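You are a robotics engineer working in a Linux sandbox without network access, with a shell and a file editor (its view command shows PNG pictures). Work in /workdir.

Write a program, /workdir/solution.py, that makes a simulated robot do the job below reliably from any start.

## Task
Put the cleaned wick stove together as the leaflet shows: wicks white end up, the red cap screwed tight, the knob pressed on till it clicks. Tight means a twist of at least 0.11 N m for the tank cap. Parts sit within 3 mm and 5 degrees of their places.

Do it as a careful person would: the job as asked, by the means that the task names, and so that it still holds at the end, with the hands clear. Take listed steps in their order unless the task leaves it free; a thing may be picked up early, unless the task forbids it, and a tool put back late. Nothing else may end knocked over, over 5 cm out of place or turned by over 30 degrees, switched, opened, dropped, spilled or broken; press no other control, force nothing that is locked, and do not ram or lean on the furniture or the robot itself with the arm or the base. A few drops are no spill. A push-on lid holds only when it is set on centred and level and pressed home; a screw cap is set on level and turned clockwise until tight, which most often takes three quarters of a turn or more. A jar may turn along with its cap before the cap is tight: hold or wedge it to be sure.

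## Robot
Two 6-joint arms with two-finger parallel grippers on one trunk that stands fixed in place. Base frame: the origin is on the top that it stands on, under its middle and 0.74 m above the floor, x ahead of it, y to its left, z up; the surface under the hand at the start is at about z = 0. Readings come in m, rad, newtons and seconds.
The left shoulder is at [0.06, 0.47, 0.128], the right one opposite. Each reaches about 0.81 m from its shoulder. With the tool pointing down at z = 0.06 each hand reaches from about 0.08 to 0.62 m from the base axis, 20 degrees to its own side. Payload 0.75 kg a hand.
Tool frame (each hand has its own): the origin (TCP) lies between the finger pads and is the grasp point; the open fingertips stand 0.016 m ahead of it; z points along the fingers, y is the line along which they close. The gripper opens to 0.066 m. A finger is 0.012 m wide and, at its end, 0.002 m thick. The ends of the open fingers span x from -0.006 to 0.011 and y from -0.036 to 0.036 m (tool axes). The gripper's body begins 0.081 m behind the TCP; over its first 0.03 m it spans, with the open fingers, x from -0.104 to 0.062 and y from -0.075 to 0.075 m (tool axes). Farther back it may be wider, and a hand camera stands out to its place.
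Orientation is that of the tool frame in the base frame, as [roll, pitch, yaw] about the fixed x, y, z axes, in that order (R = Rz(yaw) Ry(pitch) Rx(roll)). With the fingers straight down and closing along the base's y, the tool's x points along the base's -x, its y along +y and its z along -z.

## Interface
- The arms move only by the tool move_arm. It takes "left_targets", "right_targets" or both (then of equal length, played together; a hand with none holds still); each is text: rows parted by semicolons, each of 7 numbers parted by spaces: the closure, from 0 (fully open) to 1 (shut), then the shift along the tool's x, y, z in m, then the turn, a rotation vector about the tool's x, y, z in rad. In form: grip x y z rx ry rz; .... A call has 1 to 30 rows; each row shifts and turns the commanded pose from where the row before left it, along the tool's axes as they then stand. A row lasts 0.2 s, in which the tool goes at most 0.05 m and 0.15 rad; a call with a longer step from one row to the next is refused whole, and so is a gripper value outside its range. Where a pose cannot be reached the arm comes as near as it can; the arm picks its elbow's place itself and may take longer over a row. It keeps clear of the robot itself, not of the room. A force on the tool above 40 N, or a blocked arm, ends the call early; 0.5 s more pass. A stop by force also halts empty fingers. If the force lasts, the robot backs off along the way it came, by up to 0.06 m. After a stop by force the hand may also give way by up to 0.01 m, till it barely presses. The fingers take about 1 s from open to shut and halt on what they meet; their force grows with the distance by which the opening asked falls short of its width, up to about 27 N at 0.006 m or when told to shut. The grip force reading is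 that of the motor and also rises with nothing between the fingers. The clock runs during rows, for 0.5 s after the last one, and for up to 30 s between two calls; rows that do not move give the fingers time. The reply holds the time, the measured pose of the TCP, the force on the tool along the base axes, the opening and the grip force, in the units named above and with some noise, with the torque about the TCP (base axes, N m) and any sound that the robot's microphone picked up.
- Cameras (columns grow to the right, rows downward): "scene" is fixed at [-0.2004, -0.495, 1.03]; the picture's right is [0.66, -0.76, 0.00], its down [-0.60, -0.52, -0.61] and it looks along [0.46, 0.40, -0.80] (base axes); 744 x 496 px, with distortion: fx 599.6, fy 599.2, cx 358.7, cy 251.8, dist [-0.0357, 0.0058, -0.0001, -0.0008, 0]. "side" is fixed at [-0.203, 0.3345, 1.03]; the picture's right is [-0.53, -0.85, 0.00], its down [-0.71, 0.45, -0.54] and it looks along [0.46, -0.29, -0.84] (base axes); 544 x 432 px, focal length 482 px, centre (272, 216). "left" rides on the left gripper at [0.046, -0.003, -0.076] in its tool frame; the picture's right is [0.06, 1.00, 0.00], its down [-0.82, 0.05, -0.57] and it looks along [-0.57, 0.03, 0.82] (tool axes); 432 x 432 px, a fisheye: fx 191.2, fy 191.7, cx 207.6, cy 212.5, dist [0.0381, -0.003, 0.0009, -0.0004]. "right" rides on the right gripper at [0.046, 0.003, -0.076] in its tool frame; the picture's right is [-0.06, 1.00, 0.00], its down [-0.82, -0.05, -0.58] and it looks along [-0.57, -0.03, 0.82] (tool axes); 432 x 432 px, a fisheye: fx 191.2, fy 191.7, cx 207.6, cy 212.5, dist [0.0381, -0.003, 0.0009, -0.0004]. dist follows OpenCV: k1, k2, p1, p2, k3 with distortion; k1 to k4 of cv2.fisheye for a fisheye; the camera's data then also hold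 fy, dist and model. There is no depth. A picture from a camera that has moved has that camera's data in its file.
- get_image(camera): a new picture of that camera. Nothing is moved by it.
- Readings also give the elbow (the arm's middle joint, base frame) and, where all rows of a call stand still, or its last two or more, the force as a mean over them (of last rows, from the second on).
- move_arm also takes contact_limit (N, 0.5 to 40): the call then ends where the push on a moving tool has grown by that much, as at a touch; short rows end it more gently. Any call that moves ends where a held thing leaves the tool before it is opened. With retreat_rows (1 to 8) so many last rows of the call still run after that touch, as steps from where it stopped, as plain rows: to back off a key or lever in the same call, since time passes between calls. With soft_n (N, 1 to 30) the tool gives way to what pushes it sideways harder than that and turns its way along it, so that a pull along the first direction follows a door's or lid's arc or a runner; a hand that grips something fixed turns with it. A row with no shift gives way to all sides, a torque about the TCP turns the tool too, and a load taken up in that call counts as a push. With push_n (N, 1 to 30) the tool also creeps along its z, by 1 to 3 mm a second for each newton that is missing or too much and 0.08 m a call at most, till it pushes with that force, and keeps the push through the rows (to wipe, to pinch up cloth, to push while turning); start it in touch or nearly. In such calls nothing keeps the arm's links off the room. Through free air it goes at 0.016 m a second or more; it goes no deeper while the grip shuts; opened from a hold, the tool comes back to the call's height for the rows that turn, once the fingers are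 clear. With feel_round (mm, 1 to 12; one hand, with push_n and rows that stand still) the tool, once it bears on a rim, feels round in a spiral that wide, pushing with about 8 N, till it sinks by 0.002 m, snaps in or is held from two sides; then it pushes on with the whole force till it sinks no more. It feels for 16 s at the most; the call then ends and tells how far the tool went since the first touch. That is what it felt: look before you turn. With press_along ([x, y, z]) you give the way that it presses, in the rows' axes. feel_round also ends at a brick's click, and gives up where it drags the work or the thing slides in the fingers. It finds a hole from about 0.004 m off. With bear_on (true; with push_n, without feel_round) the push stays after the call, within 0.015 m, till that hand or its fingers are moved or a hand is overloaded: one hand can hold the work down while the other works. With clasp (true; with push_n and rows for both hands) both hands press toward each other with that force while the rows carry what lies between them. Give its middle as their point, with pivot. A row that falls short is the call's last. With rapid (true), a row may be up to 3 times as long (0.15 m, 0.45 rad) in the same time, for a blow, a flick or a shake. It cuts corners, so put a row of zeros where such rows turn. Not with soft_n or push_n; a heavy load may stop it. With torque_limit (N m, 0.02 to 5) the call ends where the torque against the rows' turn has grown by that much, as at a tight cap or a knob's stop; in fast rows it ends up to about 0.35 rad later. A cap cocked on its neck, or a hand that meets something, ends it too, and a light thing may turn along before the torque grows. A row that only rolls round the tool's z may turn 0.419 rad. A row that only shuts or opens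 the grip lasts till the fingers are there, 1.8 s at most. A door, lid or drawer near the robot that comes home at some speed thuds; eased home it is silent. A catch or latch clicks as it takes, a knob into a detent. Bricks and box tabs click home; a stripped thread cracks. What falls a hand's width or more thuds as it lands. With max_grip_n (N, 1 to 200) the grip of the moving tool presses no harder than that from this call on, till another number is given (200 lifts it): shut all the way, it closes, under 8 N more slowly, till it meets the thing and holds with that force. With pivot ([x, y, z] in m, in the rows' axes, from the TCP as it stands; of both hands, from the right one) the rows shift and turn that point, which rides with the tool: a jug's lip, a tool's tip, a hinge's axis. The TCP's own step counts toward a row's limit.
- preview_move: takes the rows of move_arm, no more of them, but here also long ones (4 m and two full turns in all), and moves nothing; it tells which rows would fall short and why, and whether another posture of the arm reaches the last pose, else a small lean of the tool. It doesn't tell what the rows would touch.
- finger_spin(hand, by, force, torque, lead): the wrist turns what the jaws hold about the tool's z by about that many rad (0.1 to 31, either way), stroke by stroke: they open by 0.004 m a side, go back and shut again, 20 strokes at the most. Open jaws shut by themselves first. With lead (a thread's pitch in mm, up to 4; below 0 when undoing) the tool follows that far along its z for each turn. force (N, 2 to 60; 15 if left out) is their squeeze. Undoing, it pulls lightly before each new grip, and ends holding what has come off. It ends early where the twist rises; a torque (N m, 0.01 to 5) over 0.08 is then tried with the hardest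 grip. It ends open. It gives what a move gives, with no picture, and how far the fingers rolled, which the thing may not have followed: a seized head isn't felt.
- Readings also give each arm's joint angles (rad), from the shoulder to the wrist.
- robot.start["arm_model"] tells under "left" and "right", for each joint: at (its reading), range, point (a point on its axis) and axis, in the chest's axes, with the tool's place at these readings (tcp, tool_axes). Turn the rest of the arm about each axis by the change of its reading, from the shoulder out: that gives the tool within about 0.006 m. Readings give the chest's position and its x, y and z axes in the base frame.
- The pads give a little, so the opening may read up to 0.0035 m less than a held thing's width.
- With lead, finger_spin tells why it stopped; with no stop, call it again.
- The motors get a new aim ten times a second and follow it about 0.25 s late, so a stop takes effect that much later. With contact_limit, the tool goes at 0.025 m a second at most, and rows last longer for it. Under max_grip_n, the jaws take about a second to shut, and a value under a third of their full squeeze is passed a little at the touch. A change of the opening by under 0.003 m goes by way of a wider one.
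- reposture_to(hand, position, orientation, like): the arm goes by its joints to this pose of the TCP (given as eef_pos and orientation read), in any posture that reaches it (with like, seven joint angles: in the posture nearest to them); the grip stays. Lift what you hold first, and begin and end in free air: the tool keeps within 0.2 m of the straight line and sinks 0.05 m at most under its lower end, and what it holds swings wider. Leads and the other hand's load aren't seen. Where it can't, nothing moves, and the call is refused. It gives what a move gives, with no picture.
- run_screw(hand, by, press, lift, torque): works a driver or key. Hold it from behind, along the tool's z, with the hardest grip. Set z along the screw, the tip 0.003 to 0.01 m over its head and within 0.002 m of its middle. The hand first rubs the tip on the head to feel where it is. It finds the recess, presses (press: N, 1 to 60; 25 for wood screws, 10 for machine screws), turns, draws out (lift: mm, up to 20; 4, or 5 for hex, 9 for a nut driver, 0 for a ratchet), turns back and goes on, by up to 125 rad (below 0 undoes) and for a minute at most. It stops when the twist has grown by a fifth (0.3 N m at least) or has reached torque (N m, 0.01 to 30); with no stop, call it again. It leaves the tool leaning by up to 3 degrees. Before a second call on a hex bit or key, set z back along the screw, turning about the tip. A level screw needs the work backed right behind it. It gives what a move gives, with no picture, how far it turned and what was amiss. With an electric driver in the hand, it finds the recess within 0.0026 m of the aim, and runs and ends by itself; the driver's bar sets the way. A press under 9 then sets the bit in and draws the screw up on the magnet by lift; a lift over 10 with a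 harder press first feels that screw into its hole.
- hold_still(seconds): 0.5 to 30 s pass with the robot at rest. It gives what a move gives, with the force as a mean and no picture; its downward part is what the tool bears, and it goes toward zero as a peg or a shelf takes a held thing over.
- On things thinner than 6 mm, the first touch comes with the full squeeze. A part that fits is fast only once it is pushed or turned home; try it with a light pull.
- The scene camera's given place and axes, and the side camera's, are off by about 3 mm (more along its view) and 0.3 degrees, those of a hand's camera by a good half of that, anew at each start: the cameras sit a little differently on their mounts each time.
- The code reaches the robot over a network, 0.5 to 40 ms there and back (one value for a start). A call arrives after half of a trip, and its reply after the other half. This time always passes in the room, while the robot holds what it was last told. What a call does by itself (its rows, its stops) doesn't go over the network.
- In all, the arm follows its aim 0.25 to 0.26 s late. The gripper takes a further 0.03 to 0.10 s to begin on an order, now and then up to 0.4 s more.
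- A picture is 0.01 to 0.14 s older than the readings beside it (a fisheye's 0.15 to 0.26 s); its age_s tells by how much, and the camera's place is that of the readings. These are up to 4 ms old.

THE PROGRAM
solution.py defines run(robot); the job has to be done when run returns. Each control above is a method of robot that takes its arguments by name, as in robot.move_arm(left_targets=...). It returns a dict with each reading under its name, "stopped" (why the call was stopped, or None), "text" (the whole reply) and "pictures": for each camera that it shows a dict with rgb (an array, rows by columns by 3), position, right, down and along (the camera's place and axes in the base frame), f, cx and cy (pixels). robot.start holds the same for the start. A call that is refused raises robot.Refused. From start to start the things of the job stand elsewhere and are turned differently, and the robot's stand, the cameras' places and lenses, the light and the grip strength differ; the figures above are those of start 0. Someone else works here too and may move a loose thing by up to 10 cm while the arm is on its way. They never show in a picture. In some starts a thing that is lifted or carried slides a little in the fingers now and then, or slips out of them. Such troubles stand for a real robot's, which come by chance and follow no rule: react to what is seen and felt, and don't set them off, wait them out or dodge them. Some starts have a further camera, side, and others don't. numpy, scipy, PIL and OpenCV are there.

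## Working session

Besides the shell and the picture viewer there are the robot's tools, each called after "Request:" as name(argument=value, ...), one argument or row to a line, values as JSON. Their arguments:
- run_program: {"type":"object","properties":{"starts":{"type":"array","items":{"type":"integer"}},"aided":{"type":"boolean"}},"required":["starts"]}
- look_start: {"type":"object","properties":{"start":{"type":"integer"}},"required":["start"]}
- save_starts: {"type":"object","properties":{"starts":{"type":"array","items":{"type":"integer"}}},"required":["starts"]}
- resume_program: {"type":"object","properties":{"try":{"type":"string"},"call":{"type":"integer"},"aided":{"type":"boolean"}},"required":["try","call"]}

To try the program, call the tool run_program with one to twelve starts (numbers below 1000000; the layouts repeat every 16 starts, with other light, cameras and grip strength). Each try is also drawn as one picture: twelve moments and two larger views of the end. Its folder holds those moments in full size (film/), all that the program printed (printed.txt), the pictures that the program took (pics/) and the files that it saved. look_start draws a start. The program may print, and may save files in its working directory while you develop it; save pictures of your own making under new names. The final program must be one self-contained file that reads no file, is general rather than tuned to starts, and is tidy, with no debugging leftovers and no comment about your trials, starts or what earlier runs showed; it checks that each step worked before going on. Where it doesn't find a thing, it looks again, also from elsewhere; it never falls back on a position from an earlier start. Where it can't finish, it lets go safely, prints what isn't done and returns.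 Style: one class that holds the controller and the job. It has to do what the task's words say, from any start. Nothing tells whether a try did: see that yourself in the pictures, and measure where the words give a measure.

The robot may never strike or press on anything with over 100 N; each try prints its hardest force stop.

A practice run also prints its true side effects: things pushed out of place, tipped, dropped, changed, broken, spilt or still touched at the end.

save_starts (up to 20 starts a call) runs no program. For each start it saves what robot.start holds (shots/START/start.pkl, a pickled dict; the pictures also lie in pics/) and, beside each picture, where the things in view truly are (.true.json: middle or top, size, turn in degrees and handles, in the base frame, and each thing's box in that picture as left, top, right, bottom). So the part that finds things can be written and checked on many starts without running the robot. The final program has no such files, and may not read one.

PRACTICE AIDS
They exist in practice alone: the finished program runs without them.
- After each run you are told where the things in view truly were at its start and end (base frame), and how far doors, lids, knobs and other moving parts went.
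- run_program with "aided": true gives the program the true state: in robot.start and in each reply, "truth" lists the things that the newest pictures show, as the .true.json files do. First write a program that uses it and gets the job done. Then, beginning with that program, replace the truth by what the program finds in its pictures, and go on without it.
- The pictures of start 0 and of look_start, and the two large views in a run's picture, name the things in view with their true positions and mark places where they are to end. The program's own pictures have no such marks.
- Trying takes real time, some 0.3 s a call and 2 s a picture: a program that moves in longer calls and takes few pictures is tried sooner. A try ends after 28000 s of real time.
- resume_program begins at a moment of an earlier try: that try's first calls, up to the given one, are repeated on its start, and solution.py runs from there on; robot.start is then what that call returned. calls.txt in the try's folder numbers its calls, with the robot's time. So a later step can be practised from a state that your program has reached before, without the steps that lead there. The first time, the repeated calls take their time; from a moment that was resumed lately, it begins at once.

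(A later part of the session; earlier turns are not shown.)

```bash
cd /workdir && ls && wc -l src/*
```

```text
dev
keep
pics
runs
shots
solution.py
src
start0
v
  104 src/a_geom.py
   96 src/b_arm.py
  202 src/c_vision.py
  207 src/d_shapes.py
  119 src/e_find.py
  276 src/m_class.py
  139 src/n_plan.py
  120 src/o_survey.py
  317 src/p_job.py
 1580 total
```

```bash
cd /workdir && cat src/m_class.py
```

```text
# ---------------------------------------------------------------- the controller and the job

# The share of a thing's outline that lies on edges where it counts as seen.
SEEN = 0.45
# The strains at which a way is narrow, a way is barred, and a hold is not worth trying.
NARROW, BARRED, HOPELESS = 0.15, 1.2, 8
# The torque (N m) at which the cap is tight, with room for the wrist's friction, and the turn of one stroke.
TIGHT, STROKE = 0.28, 80 * DEG
# How far a thing may be from where it is expected: on the table, in its seat, and in the fingers.
MOVED, LEANING = spread(4 * MM, 0, 0, 2 * DEG), spread(3 * MM, 6 * MM, 6 * DEG, 0)
PLAY, ASKEW = spread(0.8 * MM, 0.6 * MM, 0.4 * DEG, 1 * DEG), spread(2 * MM, 4 * MM, 3 * DEG, 2 * DEG)
SLIDE = np.diag(np.square([3 * MM, 1 * MM, 4 * MM, 4 * DEG, 10 * DEG, 4 * DEG]))


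def holds(arm, part):
    """Whether the jaws stand as wide as they do on this part."""
    return max(0.8 * part.width - 1.5 * MM, 1 * MM) < arm.width < part.width + 4 * MM


class Mishap(Exception):
    """A step did not go as it should."""


class StoveAssembler:
    """Keeps one joint estimate of the arms' errors and the things' poses, and does the job by it."""

    def __init__(self, robot):
        self.robot = robot
        self.state, self.covariance = np.zeros(0), np.zeros((0, 0))
        self.tank = self.new_node(None, np.eye(4), MOVED, name="tank", **TANK)
        self.things, self.unseen, self.clicked, self.tried = [self.tank], 0.0, False, []
        self.arms = [SimpleNamespace(name=name, shoulder=shoulder, joints=None, closure=0.0, held=None,
                                     knows_tank=False, trail=np.zeros((2, 6))) for name, shoulder in SHOULDERS.items()]
        self.left, self.right = self.arms
        self.fixtures = FIXTURES
        for arm in self.arms:
            arm.errors = self.allot(np.diag(np.r_[JOINT_DOUBT, FLEX_DOUBT] ** 2))
            arm.slack = self.allot(SLACK)
            arm.camera = self.new_node(arm, np.eye(4), spread(2 * MM, 2 * MM, 0.2 * DEG, 0.2 * DEG), name=arm.name)
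            arm.fingers = self.new_node(arm, np.eye(4), spread(0, 0, 0, 0), name="fingers", size=0.1)
        self.take_readings(robot.start)
        for arm in self.arms:
            arm.command = chain(arm.shoulder, arm.joints).tool

    # ------------------------------------------------------------ the estimate

    def allot(self, covariance):
        """Adds cells to the state, and gives their slice."""
        cells = slice(len(self.state), len(self.state) + len(covariance))
        self.state = np.pad(self.state, (0, len(covariance)))
        self.covariance = np.pad(self.covariance, (0, len(covariance)))
        self.covariance[cells, cells] = covariance
        return cells

    def new_node(self, parent, frame, doubt, **fields):
        """Something with a pose in the estimate: a thing, a camera or a pair of fingers."""
        node = SimpleNamespace(cells=self.allot(doubt), **fields)
        self.attach(node, parent, frame, doubt)
        return node

    def attach(self, node, parent, frame, doubt, pivot=None):
        """Starts a node's estimate anew: `frame` in its parent (an arm, a node or None for the table),
        uncertain by `doubt` about the pose `pivot`."""
        node.parent, node.pivot = parent, frame if pivot is None else pivot
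        node.frame = inverse(node.pivot) @ frame
        self.state[node.cells] = self.covariance[node.cells] = self.covariance[:, node.cells] = 0
        self.covariance[node.cells, node.cells] = doubt

    def posture(self, arm, joints):
        return chain(arm.shoulder, joints, arm.held.mass if arm.held else 0.0)

    def locate(self, node):
        """The true pose of a tool or node, and its slopes by the state."""
        slopes = np.zeros((6, len(self.state)))
        if node is None:
            return np.eye(4), slopes
        if node is self.left or node is self.right:
            torque = self.posture(node, node.joints).torque
            offset, flex = self.state[node.errors].reshape(2, 6)
            links = chain(node.shoulder, node.joints + offset + flex * torque)
            slopes[:, node.errors], slopes[:, node.slack] = np.c_[links.slopes, links.slopes * torque], np.eye(6)
            return nudged(links.tool, self.state[node.slack]), slopes
        parent, slopes = self.locate(node.parent)
        pivot = parent @ node.pivot
        frame = pivot @ pose(*self.state[node.cells].reshape(2, 3)) @ node.frame
        slopes = lever(frame[:3, 3] - parent[:3, 3]) @ slopes
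        slopes[:, node.cells] = lever(frame[:3, 3] - pivot[:3, 3]) @ np.kron(np.eye(2), pivot[:3, :3])
        return frame, slopes

    def where(self, node):
        return self.locate(node)[0]

    def sighting(self, view, thing):
        """A thing's expected pose in a view, its slopes by the state, and its covariance."""
        view.pose, camera_slopes = self.locate(view.camera)
        frame, slopes = self.locate(thing)
        ray = frame[:3, 3] - view.pose[:3, 3]
        slopes = slopes - lever(ray) @ camera_slopes
        blur = 0.15 * length(ray) / view.focal[0]
        doubt = slopes @ self.covariance @ slopes.T + spread(blur, blur, 2 * blur / thing.size, 2 * blur / thing.size)
        doubt[:3, :3] += np.outer(ray, ray) * (2 * blur / thing.size) ** 2
        return frame, slopes, doubt

    def scenery(self, thing=None):
        """The shapes and poses of all that may hide a thing."""
        return [(other.shape, self.where(other)) for other in self.things if other is not thing]

    def measure(self, views, thing, start=None):
        """Fits a thing to views, within the doubt that the first of them leaves of its expected pose."""
        guess, _, doubt = [self.sighting(view, thing) for view in views][0]
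        return fit_shape(views, thing.shape, guess, doubt, self.scenery(thing), start)

    def believe(self, view, thing, fit):
        """Takes a fit into the estimate, by an iterated Kalman update."""
        seen, before = inverse(view.pose) @ fit.pose, self.state
        for _ in range(3):
            frame, slopes, doubt = self.sighting(view, thing)
            gain = np.linalg.solve(doubt, slopes @ self.covariance).T
            self.state = before + gain @ (twist_between(frame, view.pose @ seen) + slopes @ (self.state - before))
        shrunk = self.covariance - gain @ (doubt - np.linalg.inv(np.linalg.inv(doubt) + fit.information)) @ gain.T
        self.covariance = (shrunk + shrunk.T) / 2
        view.pose = self.where(view.camera)

    def observe(self, view, thing, support=SEEN, start=None):
        """Takes a thing into the estimate if a view shows it well enough, and tells whether it does."""
        fit = self.measure([view], thing, start)
        if fit is None or fit.support < support:
            return False
        self.believe(view, thing, fit)
        return True

    def unsettle(self, thing, doubt):
        self.covariance[thing.cells, thing.cells] += doubt

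    def track(self, views, thing, slip):
        """Observes a thing that may have moved by the covariance `slip`. Gives how well the views support it."""
        near = self.measure(views, thing)
        if near is None:
            return 0
        self.unsettle(thing, slip)
        fit = self.measure(views, thing)
        if fit is None or fit.support < max(near.support + 0.045, SEEN):
            self.unsettle(thing, -slip)
            fit = near
        for view in views:
            self.observe(view, thing, 0.85 * SEEN, fit.pose)
        return fit.support

    def look(self, arm):
        """A picture from the hand at rest; the fingers tell how the camera sits, and are then masked."""
        self.take_readings(self.robot.hold_still(seconds=0.5))
        view = make_view(self.robot.get_image(camera=arm.name)["pictures"][arm.name])
        view.camera = arm.camera
        arm.camera.pivot = inverse(chain(arm.shoulder, arm.joints).tool) @ view.pose
        if not arm.held and arm.width > 30 * MM:
            arm.fingers.shape = finger_edges(arm.width)
            self.observe(view, arm.fingers, 0.55)
        view.pose = self.where(arm.camera)
        for hand in self.arms:
            for points in finger_blocks(hand.width) + [HAND_BODY] * (hand is not arm):
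                blot(view, carry(self.where(hand), points))
        view.clear[int(view.centre[1] + 0.78 * view.focal[1]):] = 0
        view.shows_tank = arm.knows_tank and self.observe(view, self.tank)
        return view

    # ------------------------------------------------------------ motion

    def take_readings(self, reply):
        """Notes a reply's readings and what was heard. Gives the reply."""
        for arm in self.arms:
            turn = Rotation.from_euler("xyz", reply[f"{arm.name}_orientation"]).as_matrix()
            joints = joints_for(arm.shoulder, pose(reply[f"{arm.name}_eef_pos"], turn))
            if arm.joints is not None:
                self.loosen(arm, np.exp(-length(joints - arm.joints) / 0.8))
            arm.joints, arm.width = joints, reply[f"{arm.name}_gripper_width"]
            arm.twist = reply[f"{arm.name}_wrist_torque"][2]
        for line in reply["text"].splitlines():
            if line.startswith("heard"):
                self.clicked = "pop" not in line and (self.clicked or "snap" in line or "click" in line)
        return reply

    def loosen(self, arm, kept):
        """Forgets all but the share `kept` of what is known of an arm's slack."""
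        self.state[arm.slack] *= kept
        self.covariance[arm.slack] *= kept
        self.covariance[:, arm.slack] *= kept
        self.covariance[arm.slack, arm.slack] += (1 - kept ** 2) * SLACK

    def readings_for(self, arm, tool):
        """What the joints read when the tool truly has this pose."""
        joints = joints_for(arm.shoulder, nudged(tool, -self.state[arm.slack]))
        offset, flex = self.state[arm.errors].reshape(2, 6)
        return joints - offset - flex * self.posture(arm, joints - offset).torque

    def command_for(self, arm, joints, way):
        """The pose to command so that the joints, each moving its `way` (-1 to 1), come to these readings."""
        torque = self.posture(arm, joints).torque
        lead = way * (FRICTION + LOAD_FRICTION * abs(torque) + arm.trail[1]) + arm.trail[0] - SAG * torque
        return chain(arm.shoulder, joints + lead).tool

    def send(self, arm, commands, **options):
        """Plays commanded poses as rows. Tells whether they ran to their end."""
        rows, complete = [], True
        for command in commands:
            twist = twist_between(arm.command, command)
            count = int(max(length(twist[:3]) / 0.049, length(twist[3:]) / 0.149)) + 1
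            for _ in range(count):
                step = (twist.reshape(2, 3) @ arm.command[:3, :3]).ravel() / count
                rows.append(" ".join(f"{value:.6f}" for value in (arm.closure, *step)))
                arm.command = nudged(arm.command, twist / count)
        while rows and complete:
            try:
                reply = self.robot.move_arm(**{f"{arm.name}_targets": "; ".join(rows[:30])}, **options)
            except self.robot.Refused as refusal:
                raise Mishap(f"a move of the {arm.name} hand was refused") from refusal
            self.take_readings(reply)
            rows, complete = rows[30:], not reply["stopped"] and "out of reach" not in reply["text"]
        if not complete:
            arm.command = chain(arm.shoulder, arm.joints).tool
            self.step_joints(arm, arm.joints)
        if arm.held and not holds(arm, arm.held):
            raise Mishap(f"the {arm.held.name} slipped out of the fingers")
        return complete

    def move(self, arm, *waypoints, stride=0.035, **options):
        """Leads the tool through true poses. Tells whether it got to the last one."""
        commands, before = [], arm.joints
        for start, end in zip([self.where(arm), *waypoints], waypoints):
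            for tool in straight(start, end, stride):
                joints = self.readings_for(arm, tool)
                commands.append(self.command_for(arm, joints, np.clip((joints - before) / 1e-3, -1, 1)))
                before = joints
        return self.send(arm, commands, **options)

    def step_joints(self, arm, joints):
        """A small, exact move of the joints. Gives what it shows of their friction; None if it failed."""
        way = np.sign(joints - arm.joints) * (abs(joints - arm.joints) > 0.4e-3)
        command = self.command_for(arm, joints, way)
        try:
            reply = self.take_readings(self.robot.reposture_to(
                hand=arm.name, position=command[:3, 3].tolist(),
                orientation=Rotation.from_matrix(command[:3, :3]).as_euler("xyz").tolist(),
                like=np.insert(arm.joints * (1 if arm is self.right else (-1, 1, 1, -1, 1, -1)), 2, 0).tolist()))
        except self.robot.Refused:
            return None
        arm.command = chain(arm.shoulder, arm.joints).tool if reply["stopped"] else command
        return None if reply["stopped"] else np.array([abs(way), way]) * np.clip(joints - arm.joints, -0.01, 0.01)

    def shifted_joints(self, arm, point, shift):
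        """The readings that shift a point of the tool while the wrist's joints stay."""
        slopes = lever(self.where(arm)[:3, :3] @ point) @ chain(arm.shoulder, arm.joints).slopes
        return arm.joints + np.r_[np.linalg.solve(slopes[:3, :3], shift), 0, 0, 0]

    def settle(self, arm, goal, tolerance=0.5 * MM, point=PINCH):
        """Works off what friction left of a move in free air, till a point of the tool is at its place."""
        for attempt in range(9):
            tool = self.where(arm)
            miss = carry(goal, point) - carry(tool, point)
            aligned = length(twist_between(tool, goal)[3:] * (0.5, 0.5, 1)) < 0.4 * DEG * tolerance / (0.5 * MM)
            if aligned and length(miss * (1, 1, 0.4)) < tolerance * (1 + attempt / 10):
                return
            if length(miss) > 20 * MM:
                break
            joints = self.shifted_joints(arm, point, miss) if aligned else self.readings_for(arm, goal)
            lesson = self.step_joints(arm, joints)
            if lesson is None:
                break
            arm.trail = np.clip(arm.trail + 0.3 * lesson, -0.006, 0.006)
        if length(carry(goal, point) - carry(self.where(arm), point)) > 4 * MM:
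            raise Mishap(f"the {arm.name} hand does not get to its place")

    def set_jaws(self, arm, width, **options):
        arm.closure = closure_for(width)
        self.send(arm, [arm.command], **options)
```

```bash
cd /workdir && cat src/p_job.py
```

```text
    # ------------------------------------------------------------ handling parts

    def stand_by(self, arm, part, *spots, sides=(25, 32, 18, 10, 0)):
        """Puts a hand where it sees a part's seat from the side, and leaves the other one room where that is and
        at some spots. Tells whether there is such a place; if not, the hand is parked."""
        target = carry(self.where(self.tank), np.mean(part.seats, 0)[:3, 3] + part.entry * UP)
        yaws = bearing(arm.shoulder, target) + np.sign(arm.shoulder[1]) * DEG * np.array(sides)
        shunned = [(*spot[:2], 0, 1, 0.115, 0) for spot in (self.where(self.other(arm))[:3, 3], *spots)]
        goal, strain = self.viewpoint(arm, target, (0.3, 0.34, 0.38), yaws, DEG * np.array([50, 40, 58]), 12 * DEG,
                                      shunned)
        if strain < 0.5:
            with suppress(Mishap):
                if length(twist_between(self.where(arm), goal)) > 0.03:
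                    self.travel(arm, goal, right_of_way=False)
                return True
        self.park(arm)
        return False

    def watch_tank(self, arm, part):
        """Has a hand stand by. Tells whether the tank is still in its place; if not, it is searched for."""
        if not self.stand_by(arm, part) or self.inspect(self.tank, MOVED, arm) > 0.8 * SEEN:
            return True
        print("The tank is not where it was: looking for it.")
        self.park(arm)
        self.park(self.other(arm))
        self.unsettle(self.tank, 100 * MOVED)
        self.find_tank(arm)
        self.stand_by(arm, part)
        return False

    def inspect(self, part, slip, *arms):
        return self.track([self.look(arm) for arm in arms], part, slip)

    def misfit(self, part, seat):
        """The twist by which a part is off a seat."""
        return twist_between(self.where(self.tank) @ seat, self.where(part))

    def tool_for(self, arm, seat, height):
        """The pose of the tool that brings what it holds to a height over a seat."""
        return raised(self.where(self.tank) @ seat, height) @ inverse(self.where(arm.held)) @ self.where(arm)

    def rise(self, arm, height):
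        self.move(arm, self.lifted(arm, self.where(arm), height), stride=0.014)

    def take(self, part, plan):
        """Comes down on a part under sight, grips it and lifts it a little."""
        arm, clear = plan.arm, part.height - part.grip + 8 * MM

        def grasp(height):
            return raised(self.where(part) @ plan.hold, height)

        def sight():
            before = grasp(0)
            if self.inspect(part, MOVED, arm) < 0.85 * SEEN:
                raise Mishap(f"the {part.name} is not where it was")
            return length((grasp(0) - before)[:3, 3])

        self.stand_by(self.other(arm), part, grasp(0)[:3, 3])
        arm.closure = closure_for(part.width + 16 * MM)
        self.travel(arm, grasp(clear + 18 * MM))
        if sight() > 4 * MM:
            self.move(arm, grasp(clear + 8 * MM))
            sight()
        self.move(arm, grasp(clear))
        self.settle(arm, grasp(clear), 1.5 * MM)
        if not self.move(arm, grasp(0), stride=0.012):
            raise Mishap(f"the hand does not get down to the {part.name}")
        sight()
        self.settle(arm, grasp(0), 0.8 * MM)
        self.set_jaws(arm, 0, max_grip_n=part.squeeze)
        if not holds(arm, part):
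            self.set_jaws(arm, part.width + 14 * MM)
            raise Mishap(f"the fingers missed the {part.name}")
        tool, origin, arm.held = self.where(arm), self.where(part), part
        self.attach(part, arm, inverse(tool) @ origin, SLIDE / 9, pose(PINCH))
        # A wide part may reach under the shoulder's plate: it is drawn out before it is lifted.
        outward = (origin[:3, 3] - arm.shoulder) * (1, 1, 0)
        drawn = pose(unit(outward) * max(SHOULDER_PLATE + part.size / 2 - length(outward), 0))
        part.origin = drawn @ origin
        self.move(arm, raised(tool, 7 * MM), drawn @ raised(tool, 9 * MM), drawn @ raised(tool, 0.04), stride=0.012)
        self.inspect(part, SLIDE, arm)

    def sink(self, arm, seat, entry, clear, *watchers):
        """Lowers the held part into a seat that it enters at the height `entry` over it."""
        part = arm.held

        def goal(height):
            return self.tool_for(arm, seat @ upright(*aside, 0), height)

        def foot():
            return (inverse(self.where(arm)) @ self.where(part))[:3, 3]

        def above():
            return self.misfit(part, seat)[2]

        for aside in [(0, 0), (0, 0), *around(1.2 * MM, 4)]:
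            self.unsettle(part, SLIDE / 25)
            least_support = np.clip(0.7 * self.inspect(part, SLIDE, arm), 0.75 * SEEN, 0.9 * SEEN)
            self.move(arm, goal(min(above(), clear + 15 * MM)), goal(entry + 10 * MM), stride=0.012)
            self.settle(arm, goal(entry + 8 * MM), 0.8 * MM, foot())
            self.inspect(part, SLIDE, arm, *watchers)
            with suppress(Mishap):
                self.settle(arm, goal(entry + 2.5 * MM), point=foot())
                for height in np.arange(entry - 0.5 * MM, max(entry - 8 * MM, 0), -3.5 * MM):
                    shift = carry(goal(height), foot()) - self.where(part)[:3, 3]
                    self.step_joints(arm, self.shifted_joints(arm, foot(), shift))
                for height in sorted({max(part.short - 2 * MM, entry - 10 * MM), part.short - 2 * MM}, reverse=True):
                    self.move(arm, goal(height), stride=0.006)
                    if above() > height + 7 * MM:
                        break
                stayed_in_hand = not 0 < self.inspect(part, SLIDE / 9, arm) < least_support
                if stayed_in_hand and part.short + 2 * MM < above() < entry - 4 * MM:
                    self.move(arm, goal(part.short - 6 * MM), stride=0.006)
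                if stayed_in_hand and above() < part.short + 2.5 * MM:
                    return
            self.rise(arm, entry + 15 * MM - above())
        raise Mishap(f"the {part.name} does not go in")

    def insert(self, arm, seat):
        """Carries the held part to its seat and lowers it in, while the other hand watches."""
        part, helper = arm.held, self.other(arm)
        self.watch_tank(helper, part)
        for _ in range(3):
            self.travel(arm, self.tool_for(arm, seat, part.clear + 25 * MM))
            if self.watch_tank(helper, part):
                break
        else:
            raise Mishap("the tank is not in sight")
        self.sink(arm, seat, part.entry, part.clear, helper)

    def press_home(self, arm):
        """Presses the held knob straight down, a little harder each time, till it is heard to click."""
        for depth in (3, 5, 8, 12, 16):
            if not self.clicked:
                self.step_joints(arm, self.shifted_joints(arm, PINCH, -depth * MM * UP))
        if not self.clicked:
            raise Mishap("the knob did not click")

    def let_go(self, arm):
        part, arm.held = arm.held, None
        self.attach(part, None, self.where(part), ASKEW)
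        self.set_jaws(arm, part.width + 12 * MM)
        self.rise(arm, part.height - part.grip + 20 * MM)
        self.unsettle(self.tank, MOVED / 200)

    def put_back(self, arm):
        """Sets the held part down where it was taken, or failing that on whatever is just below."""
        part = arm.held
        entry = max(part.shape.sunk, part.short + 4 * MM)
        try:
            self.travel(arm, raised(part.origin @ part.hold, entry + 30 * MM))
            self.sink(arm, inverse(self.where(self.tank)) @ part.origin, entry, entry)
        except Mishap:
            with suppress(Mishap):
                self.move(arm, raised(self.where(arm), FLOOR - self.where(part)[2, 3]), contact_limit=20)
        self.let_go(arm)

    def seated(self, arm, part, seat):
        """Tells whether a part is seen to sit in its seat, from other sides if in doubt. If not, it is loose again."""
        for side in (None, 0, 40):
            if side is not None:
                self.watch_tank(self.other(arm), part)
                self.park(self.other(arm))
                self.view_of(arm, carry(self.where(self.tank) @ seat, part.height * UP), side * DEG, 0.22, (12, 25, 35))
                self.stand_by(self.other(arm), part, sides=(side, 20))
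            self.attach(part, self.tank, seat, PLAY, raised(seat, part.height))
            support = self.inspect(part, ASKEW, arm, self.other(arm))
            misfit = lever(part.height * UP) @ self.misfit(part, seat)
            in_place = length(misfit[:2]) < 2.6 * MM and misfit[2] < 2.3 * MM and length(misfit[3:5]) < 5 * DEG
            if support > SEEN and in_place and (self.clicked or part.name != "knob"):
                self.attach(part, self.tank, seat, PLAY)
                return True
        self.attach(part, None, self.where(part), ASKEW / 4)
        if support < SEEN:
            self.forget(part)
        return False

    def fetch_and_fit(self, part, seat):
        """One try at a part. Tells whether it is then seated; a part that got away is searched for."""
        plan, self.clicked = self.plan(part, seat), False
        arm, part.hold, wanted = plan.arm, plan.hold, self.missing(part.name)
        self.tried.append(self.where(part) @ plan.hold)
        try:
            self.take(part, plan)
            self.insert(arm, plan.seat)
            if part.name == "knob":
                self.press_home(arm)
            self.let_go(arm)
        except Mishap as mishap:
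            print(f"Trying again: {mishap}.")
            if arm.held and holds(arm, part):
                self.put_back(arm)
            else:
                self.attach(part, None, self.where(part), ASKEW)
                arm.held = None
                self.rise(arm, 0.06)
            arm.closure = 0.0
        if length(self.misfit(part, seat)[:2]) > 0.05 or self.where(part)[2, 3] < 0.04:
            self.forget(part)
        elif self.seated(arm, part, plan.seat):
            return True
        if self.missing(part.name) > wanted:
            with self.wary(LOOSE_HEIGHT):
                self.search(arm, part.name, self.where(part)[:3, 3])
        return False

    def mount(self, name, seat):
        """Takes a part to a seat, and goes on till it is seen to sit there. Gives the part."""
        self.tried = []
        for _ in range(8):
            if not self.loose(name):
                raise Mishap(f"no {name} was found")
            part = min(self.loose(name), key=lambda one: length(self.misfit(one, seat)[:3]))
            if self.fetch_and_fit(part, seat):
                return part
        raise Mishap(f"the {name} could not be seated")

    def cap_hold(self, cap, yaw, tilt, height=0.0):
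        return pose(self.where(cap)[:3, 3] + (cap.grip + height) * UP, pointing(yaw, tilt)) @ pose(-PINCH)

    def screw_down(self, cap, arm, tilt, first):
        """Turns the cap clockwise in strokes that begin at the hand's yaw `first`, till it is down and tight."""
        def hold(yaw, height=0.0):
            return self.cap_hold(cap, yaw, tilt, height)

        def heading():
            return first + wrapped(yaw_of(self.where(arm)) + np.pi - first)

        def stroke(start, end):
            """Grips the cap and turns it. Tells whether it stopped at the torque TIGHT."""
            self.move(arm, *map(hold, np.linspace(heading(), start, 5)[1:]))
            self.settle(arm, hold(start), 0.8 * MM)
            self.set_jaws(arm, 0, max_grip_n=cap.squeeze)
            if not holds(arm, cap):
                raise Mishap("the fingers missed the cap")
            free = self.move(arm, *[hold(yaw, -2 * MM) for yaw in np.linspace(start, end, 17)[1:]], torque_limit=0.1)
            stuck = False
            for yaw in () if free else np.arange(heading() - 4 * DEG, end - 4 * DEG, -4 * DEG):
                self.move(arm, hold(yaw, -2 * MM))
                stuck = arm.twist > TIGHT
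                if stuck:
                    self.move(arm, self.where(arm))
                    break
            self.set_jaws(arm, cap.width + 12 * MM)
            self.unsettle(cap, spread(0.2 * MM, 1 * MM, 0.2 * DEG, 0))
            self.unsettle(self.tank, MOVED / 200)
            return stuck

        self.watch_tank(self.other(arm), cap)
        arm.closure = closure_for(cap.width + 12 * MM)
        self.travel(arm, hold(first - 30 * DEG, 35 * MM))
        self.inspect(cap, ASKEW, arm, self.other(arm))
        self.move(arm, hold(first, 15 * MM))
        for count in range(1, 25):
            stuck = stroke(first, first - STROKE)
            if stuck or count % 4 == 0:
                self.inspect(cap, ASKEW, arm, self.other(arm))
            if stuck and self.misfit(cap, cap.seats[0])[2] < -3.5 * MM:
                return
            if stuck:
                # A cap that binds while it is still high sits cocked: it is turned back and started anew.
                stroke(first - STROKE, first)
        raise Mishap("the cap does not go tight")

    def tighten(self, cap):
        """Screws the cap down, with the hand and in the sector for which the posts leave most room."""
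        hull, yaws = self.hull(cap.width + 12 * MM), np.arange(0, 2 * np.pi, STROKE / 8)
        for _ in range(3):
            choices = []
            for arm in self.arms:
                bodies = self.obstacles(arm, cap)
                for tilt in (-9 * DEG, 9 * DEG):
                    strains = [self.strain(arm, self.cap_hold(cap, yaw, tilt), hull, bodies) for yaw in yaws]
                    choices += [(np.roll(strains, 8 - k)[:9].sum(), arm, tilt, yaw) for k, yaw in enumerate(yaws)]
            _, arm, tilt, first = min(choices, key=lambda choice: choice[0])
            try:
                self.screw_down(cap, arm, tilt, first)
                return
            except Mishap as mishap:
                print(f"Trying again: {mishap}.")
                self.set_jaws(arm, cap.width + 12 * MM)
            finally:
                self.rise(arm, 35 * MM)
        raise Mishap("the cap did not go tight")

    # ------------------------------------------------------------ the job

    def clear_hands(self):
        """Sets down what is still held, and draws both hands back."""
        for arm in sorted(self.arms, key=lambda arm: arm.held is None):
            with suppress(Mishap):
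                if arm.held:
                    self.put_back(arm)
                self.park(arm)

    def run(self):
        left_to_do = list(PARTS)
        try:
            with self.wary(LOOSE_HEIGHT):
                self.survey()
            for name, part in PARTS.items():
                tank = self.where(self.tank)
                for seat in sorted(part["seats"], key=lambda one: -length((tank @ one)[:3, 3] - self.left.shoulder)):
                    mounted = self.mount(name, seat)
                if name == "cap":
                    self.tighten(mounted)
                left_to_do.remove(name)
            print("The stove is put together.")
        except Mishap as mishap:
            print(f"Stopped because {mishap}. Not done: {', '.join(left_to_do)}.")
        finally:
            self.clear_hands()


def run(robot):
    StoveAssembler(robot).run()
```

```bash
cd /workdir && cat src/o_survey.py src/n_plan.py
```

```text
    # ------------------------------------------------------------ finding the things

    def park(self, arm):
        """Draws a hand back to its own side, if the way is free."""
        heading = 0.4 * bearing(arm.shoulder, (0.4, 0))
        goal = pose((*(arm.shoulder[:2] + polar(0.27, heading)), 0.27), pointing(heading, 0.2))
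        if length(twist_between(self.where(arm), goal)) > 0.05:
            with suppress(Mishap):
                self.travel(arm, goal, right_of_way=False)

    def view_of(self, arm, target, turn=0.0, distance=0.32, tilts=(-8, 5, 20, 35), ahead=0.0):
        """A hand's picture of a target, taken from the side `turn` or as near to that as there is room."""
        yaws = bearing(arm.shoulder, target) + turn + DEG * np.array([0, 25, -25, 50, -50])
        goal, strain = self.viewpoint(arm, target, (distance, distance + 0.06), yaws, DEG * np.array(tilts), ahead)
        if strain < 0.5:
            with suppress(Mishap):
                self.travel(arm, goal)
        return self.look(arm)

    def fixed_views(self):
        names = [name for name in self.robot.start["pictures"] if name not in SHOULDERS]
        return [make_view(self.robot.get_image(camera=name)["pictures"][name]) for name in names]

    def tank_in(self, view):
        """Where a view shows the tank, with what is mounted on it; None if it does not."""
        tank, doubt = self.tank, spread(8 * MM, 8 * MM, 2 * DEG, 4 * DEG)
        for spot, _ in likely_spots([view], tank, 3):
            guess = upright(*spot, 0, yaw_of(self.where(tank)))
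            mounted = [(part.shape, guess @ part.pivot @ part.frame) for part in self.things if part.parent is tank]
            frame, support = confirm([view], tank, best_turn([view], tank, guess, doubt, mounted), doubt, mounted)
            if support > SEEN:
                return frame
        return None

    def find_tank(self, arm):
        """Searches a hand's pictures for the tank, wherever it was thought to be."""
        arm.knows_tank = False
        for x, y, turn in ((0.33, 0, 0), (0.33, 0, 0.7), (0.3, -0.2, -0.5), (0.3, 0.2, 0.5), (0.2, 0, -0.7)):
            with self.wary(TANK_HEIGHT):
                self.park(self.other(arm))
                view = self.view_of(arm, (x, y, 0.08), turn, 0.33, (12, 25, 32, 40), 12 * DEG)
            frame = self.tank_in(view)
            if frame is None:
                continue
            if length(twist_between(self.where(self.tank), frame) * (1, 1, 0, 0, 0, 0.25)) > 0.045:
                self.attach(self.tank, None, upright(*frame[:2, 3], 0, yaw_of(frame)), 100 * MOVED)
            arm.knows_tank = self.observe(view, self.tank, 0.85 * SEEN, frame)
            if arm.knows_tank:
                return
        raise Mishap("the tank was not found")

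    def calibrate(self, arm):
        """Learns an arm's errors from views of the tank in several postures. Gives the views."""
        self.find_tank(arm)
        views = []
        for turn in DEG * np.array([50, -50, 25, -25, 0]):
            view = self.view_of(arm, carry(self.where(self.tank), 0.08 * UP), turn, 0.3, (12, 25, 32, 40), 12 * DEG)
            views += [view] * view.shows_tank
            if len(views) == 2:
                return views
        raise Mishap(f"the {arm.name} camera does not make out the tank")

    def sweep_table(self, arm, turn=0.0):
        self.park(self.other(arm))
        return [self.view_of(arm, (x, y * np.sign(arm.shoulder[1]), 0), turn)
                for x, y in ((0.12, 0.13), (0.2, 0.3), (0.33, 0.22), (0.38, 0.42), (0.25, 0.42))]

    def loose(self, name):
        return [thing for thing in self.things if thing.name == name and thing.parent is None]

    def missing(self, name):
        return len(PARTS[name]["seats"]) - sum(thing.name == name for thing in self.things)

    def forget(self, thing):
        self.things = [other for other in self.things if other is not thing]

    def find_parts(self, views, name, may_lean=False):
        """Adds the parts of this name that the views show on the table and that are not yet known."""
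        part, wanted, found = SimpleNamespace(**PARTS[name]), self.missing(name), []
        level = spread(3 * MM, 1 * MM, 0, 4 * DEG * bool(part.turns))
        stances = [(FLOOR, level, 0)] + [(FLOOR + TRAY[2] / 2, level + LEANING, 0.07)] * int(may_lean)
        taken = [(row[:2], row[4]) for row in FIXTURES if row[4] < SHOULDER_PLATE]
        taken += [(self.where(thing)[:2, 3], thing.size / 2) for thing in self.things if thing.name != "stand"]
        for spot, votes in likely_spots(views, part, wanted + 4) if wanted else ():
            if sum(merit > votes + 0.75 for merit, _, _ in found) >= wanted:
                break
            if any(length(spot - at) < 0.8 * (radius + part.size / 2) for at, radius in taken):
                continue
            for height, doubt, handicap in stances:
                guess = best_turn(views, part, upright(*spot, height), doubt, self.scenery())
                frame, support = confirm(views, part, guess, doubt, self.scenery())
                if support > SEEN + handicap and (handicap or support + votes > 0.8):
                    found.append((support + votes - handicap, frame, doubt))
        for _, frame, doubt in sorted(found, key=lambda one: -one[0])[:wanted]:
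            self.things.append(self.new_node(None, frame, 2 * doubt, name=name, **PARTS[name]))

    def survey(self):
        """Calibrates both arms and finds the parts, the trays and the rack."""
        self.calibrate(self.right)
        views = self.calibrate(self.left) + self.sweep_table(self.left) + self.sweep_table(self.right)
        rims = tray_rims(views, self.where(self.tank))
        for turn in (1.1, -1.1, None):
            for name in sorted(PARTS, key=lambda name: -PARTS[name]["size"]):
                self.find_parts(views, name)
            if turn is None or not any(map(self.missing, PARTS)):
                break
            views = self.fixed_views() + [view for arm in self.arms for view in self.sweep_table(arm, turn)]
        self.fixtures = np.vstack([FIXTURES, rims, rack_under([self.where(wick) for wick in self.loose("wick")])])

    def search(self, arm, name, spot):
        """Looks for a lost part: first round the spot where it was, then all over the table."""
        wanted = self.missing(name)
        self.park(self.other(arm))
        views = [self.view_of(arm, (*spot[:2], 0), turn) for turn in (0, 1, -1)]
        for turn in (0.3, -1.1, None):
            self.find_parts(views, name, may_lean=PARTS[name]["size"] > 0.05)
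            if turn is None or self.missing(name) < wanted:
                break
            views = self.sweep_table(arm, turn) + self.sweep_table(self.other(arm), turn)

    # ------------------------------------------------------------ planning

    def obstacles(self, arm, ignored=None):
        """The round bodies that stand in an arm's way, but for the other hand."""
        things = [thing for thing in self.things if thing is not arm.held and thing is not ignored]
        return np.vstack([self.fixtures, (0.3, 0, 0, self.unseen, 1, 0),
                          *[standing(thing.shape, self.where(thing)) for thing in things]])

    def hand_bodies(self, arm):
        return np.array([(x, y, z - half, z + half, radius, 0) for *at, half, radius in HAND_LUMPS
                         for x, y, z in [carry(self.where(arm), at)]])

    @contextmanager
    def wary(self, height):
        """Keeps the hands above a height, below which anything may stand."""
        before, self.unseen = self.unseen, height
        try:
            yield
        finally:
            self.unseen = before

    def other(self, arm):
        return self.left if arm is self.right else self.right

    def hull(self, width, cargo=None, room=4 * MM):
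        """Points on the hand and what it carries, and the room that each of them should have."""
        points = np.vstack([HAND_BODY, *finger_blocks(width)])
        if cargo is None:
            return points, np.interp(points[:, 2], (-0.08, 0.016), (0.018, room))
        return np.vstack([points, cargo]), np.full(len(points) + len(cargo), 0.022)

    def strain(self, arm, tool, hull, bodies):
        """How ill a pose suits the arm: 0 with room all round, about 1 at a touch or out of reach."""
        joints = self.readings_for(arm, tool)
        limbs = limb_points(arm.shoulder, joints)
        points, margins = np.vstack([carry(tool, hull[0]), limbs]), np.r_[hull[1], np.full(len(limbs), ARM_RADIUS)]
        return crowding(points, margins, bodies) + np.clip(0.3 - leeway(joints) / 0.15, 0, 3) ** 2

    def lifted(self, arm, tool, height):
        """The pose raised by a height, or as far as the arm reaches."""
        for rise in np.arange(height, 0, -0.005):
            if leeway(joints_for(arm.shoulder, raised(tool, rise))) > -0.05:
                return raised(tool, rise)
        return tool

    def route(self, arm, goal):
        """The best way found to a pose, over or round what stands between, and its worst strain."""
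        start, cargo = self.where(arm), np.zeros((0, 3))
        if arm.held:
            cargo = carry(inverse(start) @ self.where(arm.held), skin(arm.held.shape))
        hull = self.hull(max(arm.width, (1 - arm.closure) * OPENING), cargo)
        bodies = np.vstack([self.obstacles(arm), self.hand_bodies(self.other(arm))])
        given = [(end, self.strain(arm, end, hull, bodies)) for end in (start, goal)]
        random, best, least = np.random.default_rng(0), None, np.inf
        for attempt in range(150):
            detour = attempt > 5
            if detour and least < 0.15 + 0.008 * attempt:
                break
            level = max(start[2, 3], goal[2, 3]) + 0.04 * (attempt % 6 - 1) if attempt else 0
            shares = np.minimum(random.uniform(0.2, 2, 2), 1) if detour else (1, 1)
            ends = [self.lifted(arm, end, share * (level - end[2, 3])) for end, share in zip((start, goal), shares)]
            postures = [joints_for(arm.shoulder, end) for end in ends]
            if detour:
                share = random.uniform(0.1, 0.9)
                via = share * postures[0] + (1 - share) * postures[1] + random.normal(0, 1, 6) @ DETOURS
                postures.insert(1, np.clip(via, *JOINT_RANGE.T))
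            poses = (straight(start, ends[0], 0.025) * (ends[0] is not start) + swept(arm.shoulder, *postures)
                     + straight(ends[1], goal, 0.025) * (ends[1] is not goal))
            cost, worst = 0.004 * len(poses), 0
            for tool in poses:
                excuse = max(strain * (length(tool[:3, 3] - end[:3, 3]) < 0.06) for end, strain in given)
                strain = self.strain(arm, tool, hull, bodies)
                strain -= 0.9 * min(strain, excuse)
                cost, worst = cost + strain, max(worst, strain)
                if cost > least:
                    break
            else:
                best, least = (poses, worst), cost
        return best

    def travel(self, arm, goal, right_of_way=True):
        """Takes a hand to a pose. If its way is narrow, the other hand makes room and this one goes slowly."""
        for _ in range(2):
            poses, strain = self.route(arm, goal)
            if strain > 2 * NARROW and right_of_way and not self.other(arm).held:
                self.park(self.other(arm))
                poses, strain = self.route(arm, goal)
            if strain > BARRED:
                break
            if self.move(arm, *poses, stride=0.045 if strain < NARROW else 0.01):
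                return
        raise Mishap(f"the way of the {arm.name} hand is barred")

    def viewpoint(self, arm, target, distances, yaws, tilts, ahead, shunned=()):
        """The best of some poses that show the hand's camera a target beside the fingertips; earlier ones
        are preferred. Gives it with its strain."""
        hull, bodies = self.hull(OPENING, np.zeros((0, 3))), np.vstack([self.obstacles(arm), *shunned])
        aims = (0.046, 0, -0.076) + np.outer(distances, spin(1, -ahead) @ UP)
        tools = [pose(target, pointing(yaw, tilt)) @ pose(-aim) for aim in aims for yaw in yaws for tilt in tilts]
        strains = [self.strain(arm, tool, hull, bodies) + 0.005 * k for k, tool in enumerate(tools)]
        return tools[np.argmin(strains)], min(strains)

    def plan(self, part, seat):
        """Chooses the arm, its hold on a part, and the part's turn at its seat, with most room at both ends."""
        start, end = self.where(part), self.where(self.tank) @ seat
        count = 6 if part.turns and part.offset else 24
        yaws, best = np.arange(count) * 2 * np.pi / count, SimpleNamespace(cost=np.inf)
        matching = np.subtract.outer(range(count), range(count)) % (count // (part.turns or count)) == 0
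        wide, narrow = self.hull(min(part.width + 16 * MM, OPENING), room=9 * MM), self.hull(part.width + 8 * MM)
        for arm in self.arms:
            bodies = self.obstacles(arm, part)
            crossing = 0.2 * (start[1, 3] * np.sign(arm.shoulder[1]) < -0.1)

            def cost(tool, hull, rise):
                if min(leeway(joints_for(arm.shoulder, raised(tool, up))) for up in (0, rise)) < -0.05:
                    return np.inf
                roll, reach = joints_for(arm.shoulder, tool)[5], length((tool[:3, 3] - arm.shoulder)[:2])
                return (self.strain(arm, tool, hull, bodies) + self.strain(arm, raised(tool, rise), hull, bodies)
                        + 0.03 * roll ** 2 + 0.4 * (1 + tool[2, 2]) + 0.3 * reach
                        + sum(0.3 * np.exp(-3 * length(twist_between(tool, old))) for old in self.tried))

            for tilt in part.tilts:
                for offset in {part.offset, -part.offset}:
                    holds = [upright(0, 0, 0, yaw) @ pose((0, offset, part.grip), pointing(0, tilt)) @ pose(-PINCH)
                             for yaw in yaws]
                    taking = [cost(start @ hold, wide, part.height - part.grip + 0.03) for hold in holds]
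                    if min(taking) >= best.cost:
                        continue
                    placing = [cost(raised(end @ hold, part.short), narrow, part.entry - part.short + 0.02)
                               for hold in holds]
                    costs = np.where(matching, np.add.outer(taking, placing), np.inf) + crossing
                    i, j = np.unravel_index(costs.argmin(), costs.shape)
                    if costs[i, j] < best.cost:
                        best = SimpleNamespace(cost=costs[i, j], arm=arm, hold=holds[i], tilt=tilt,
                                               seat=seat @ upright(0, 0, 0, yaws[j] - yaws[i]))
        if best.cost > HOPELESS:
            raise Mishap(f"the {part.name} is out of reach")
        return best
```

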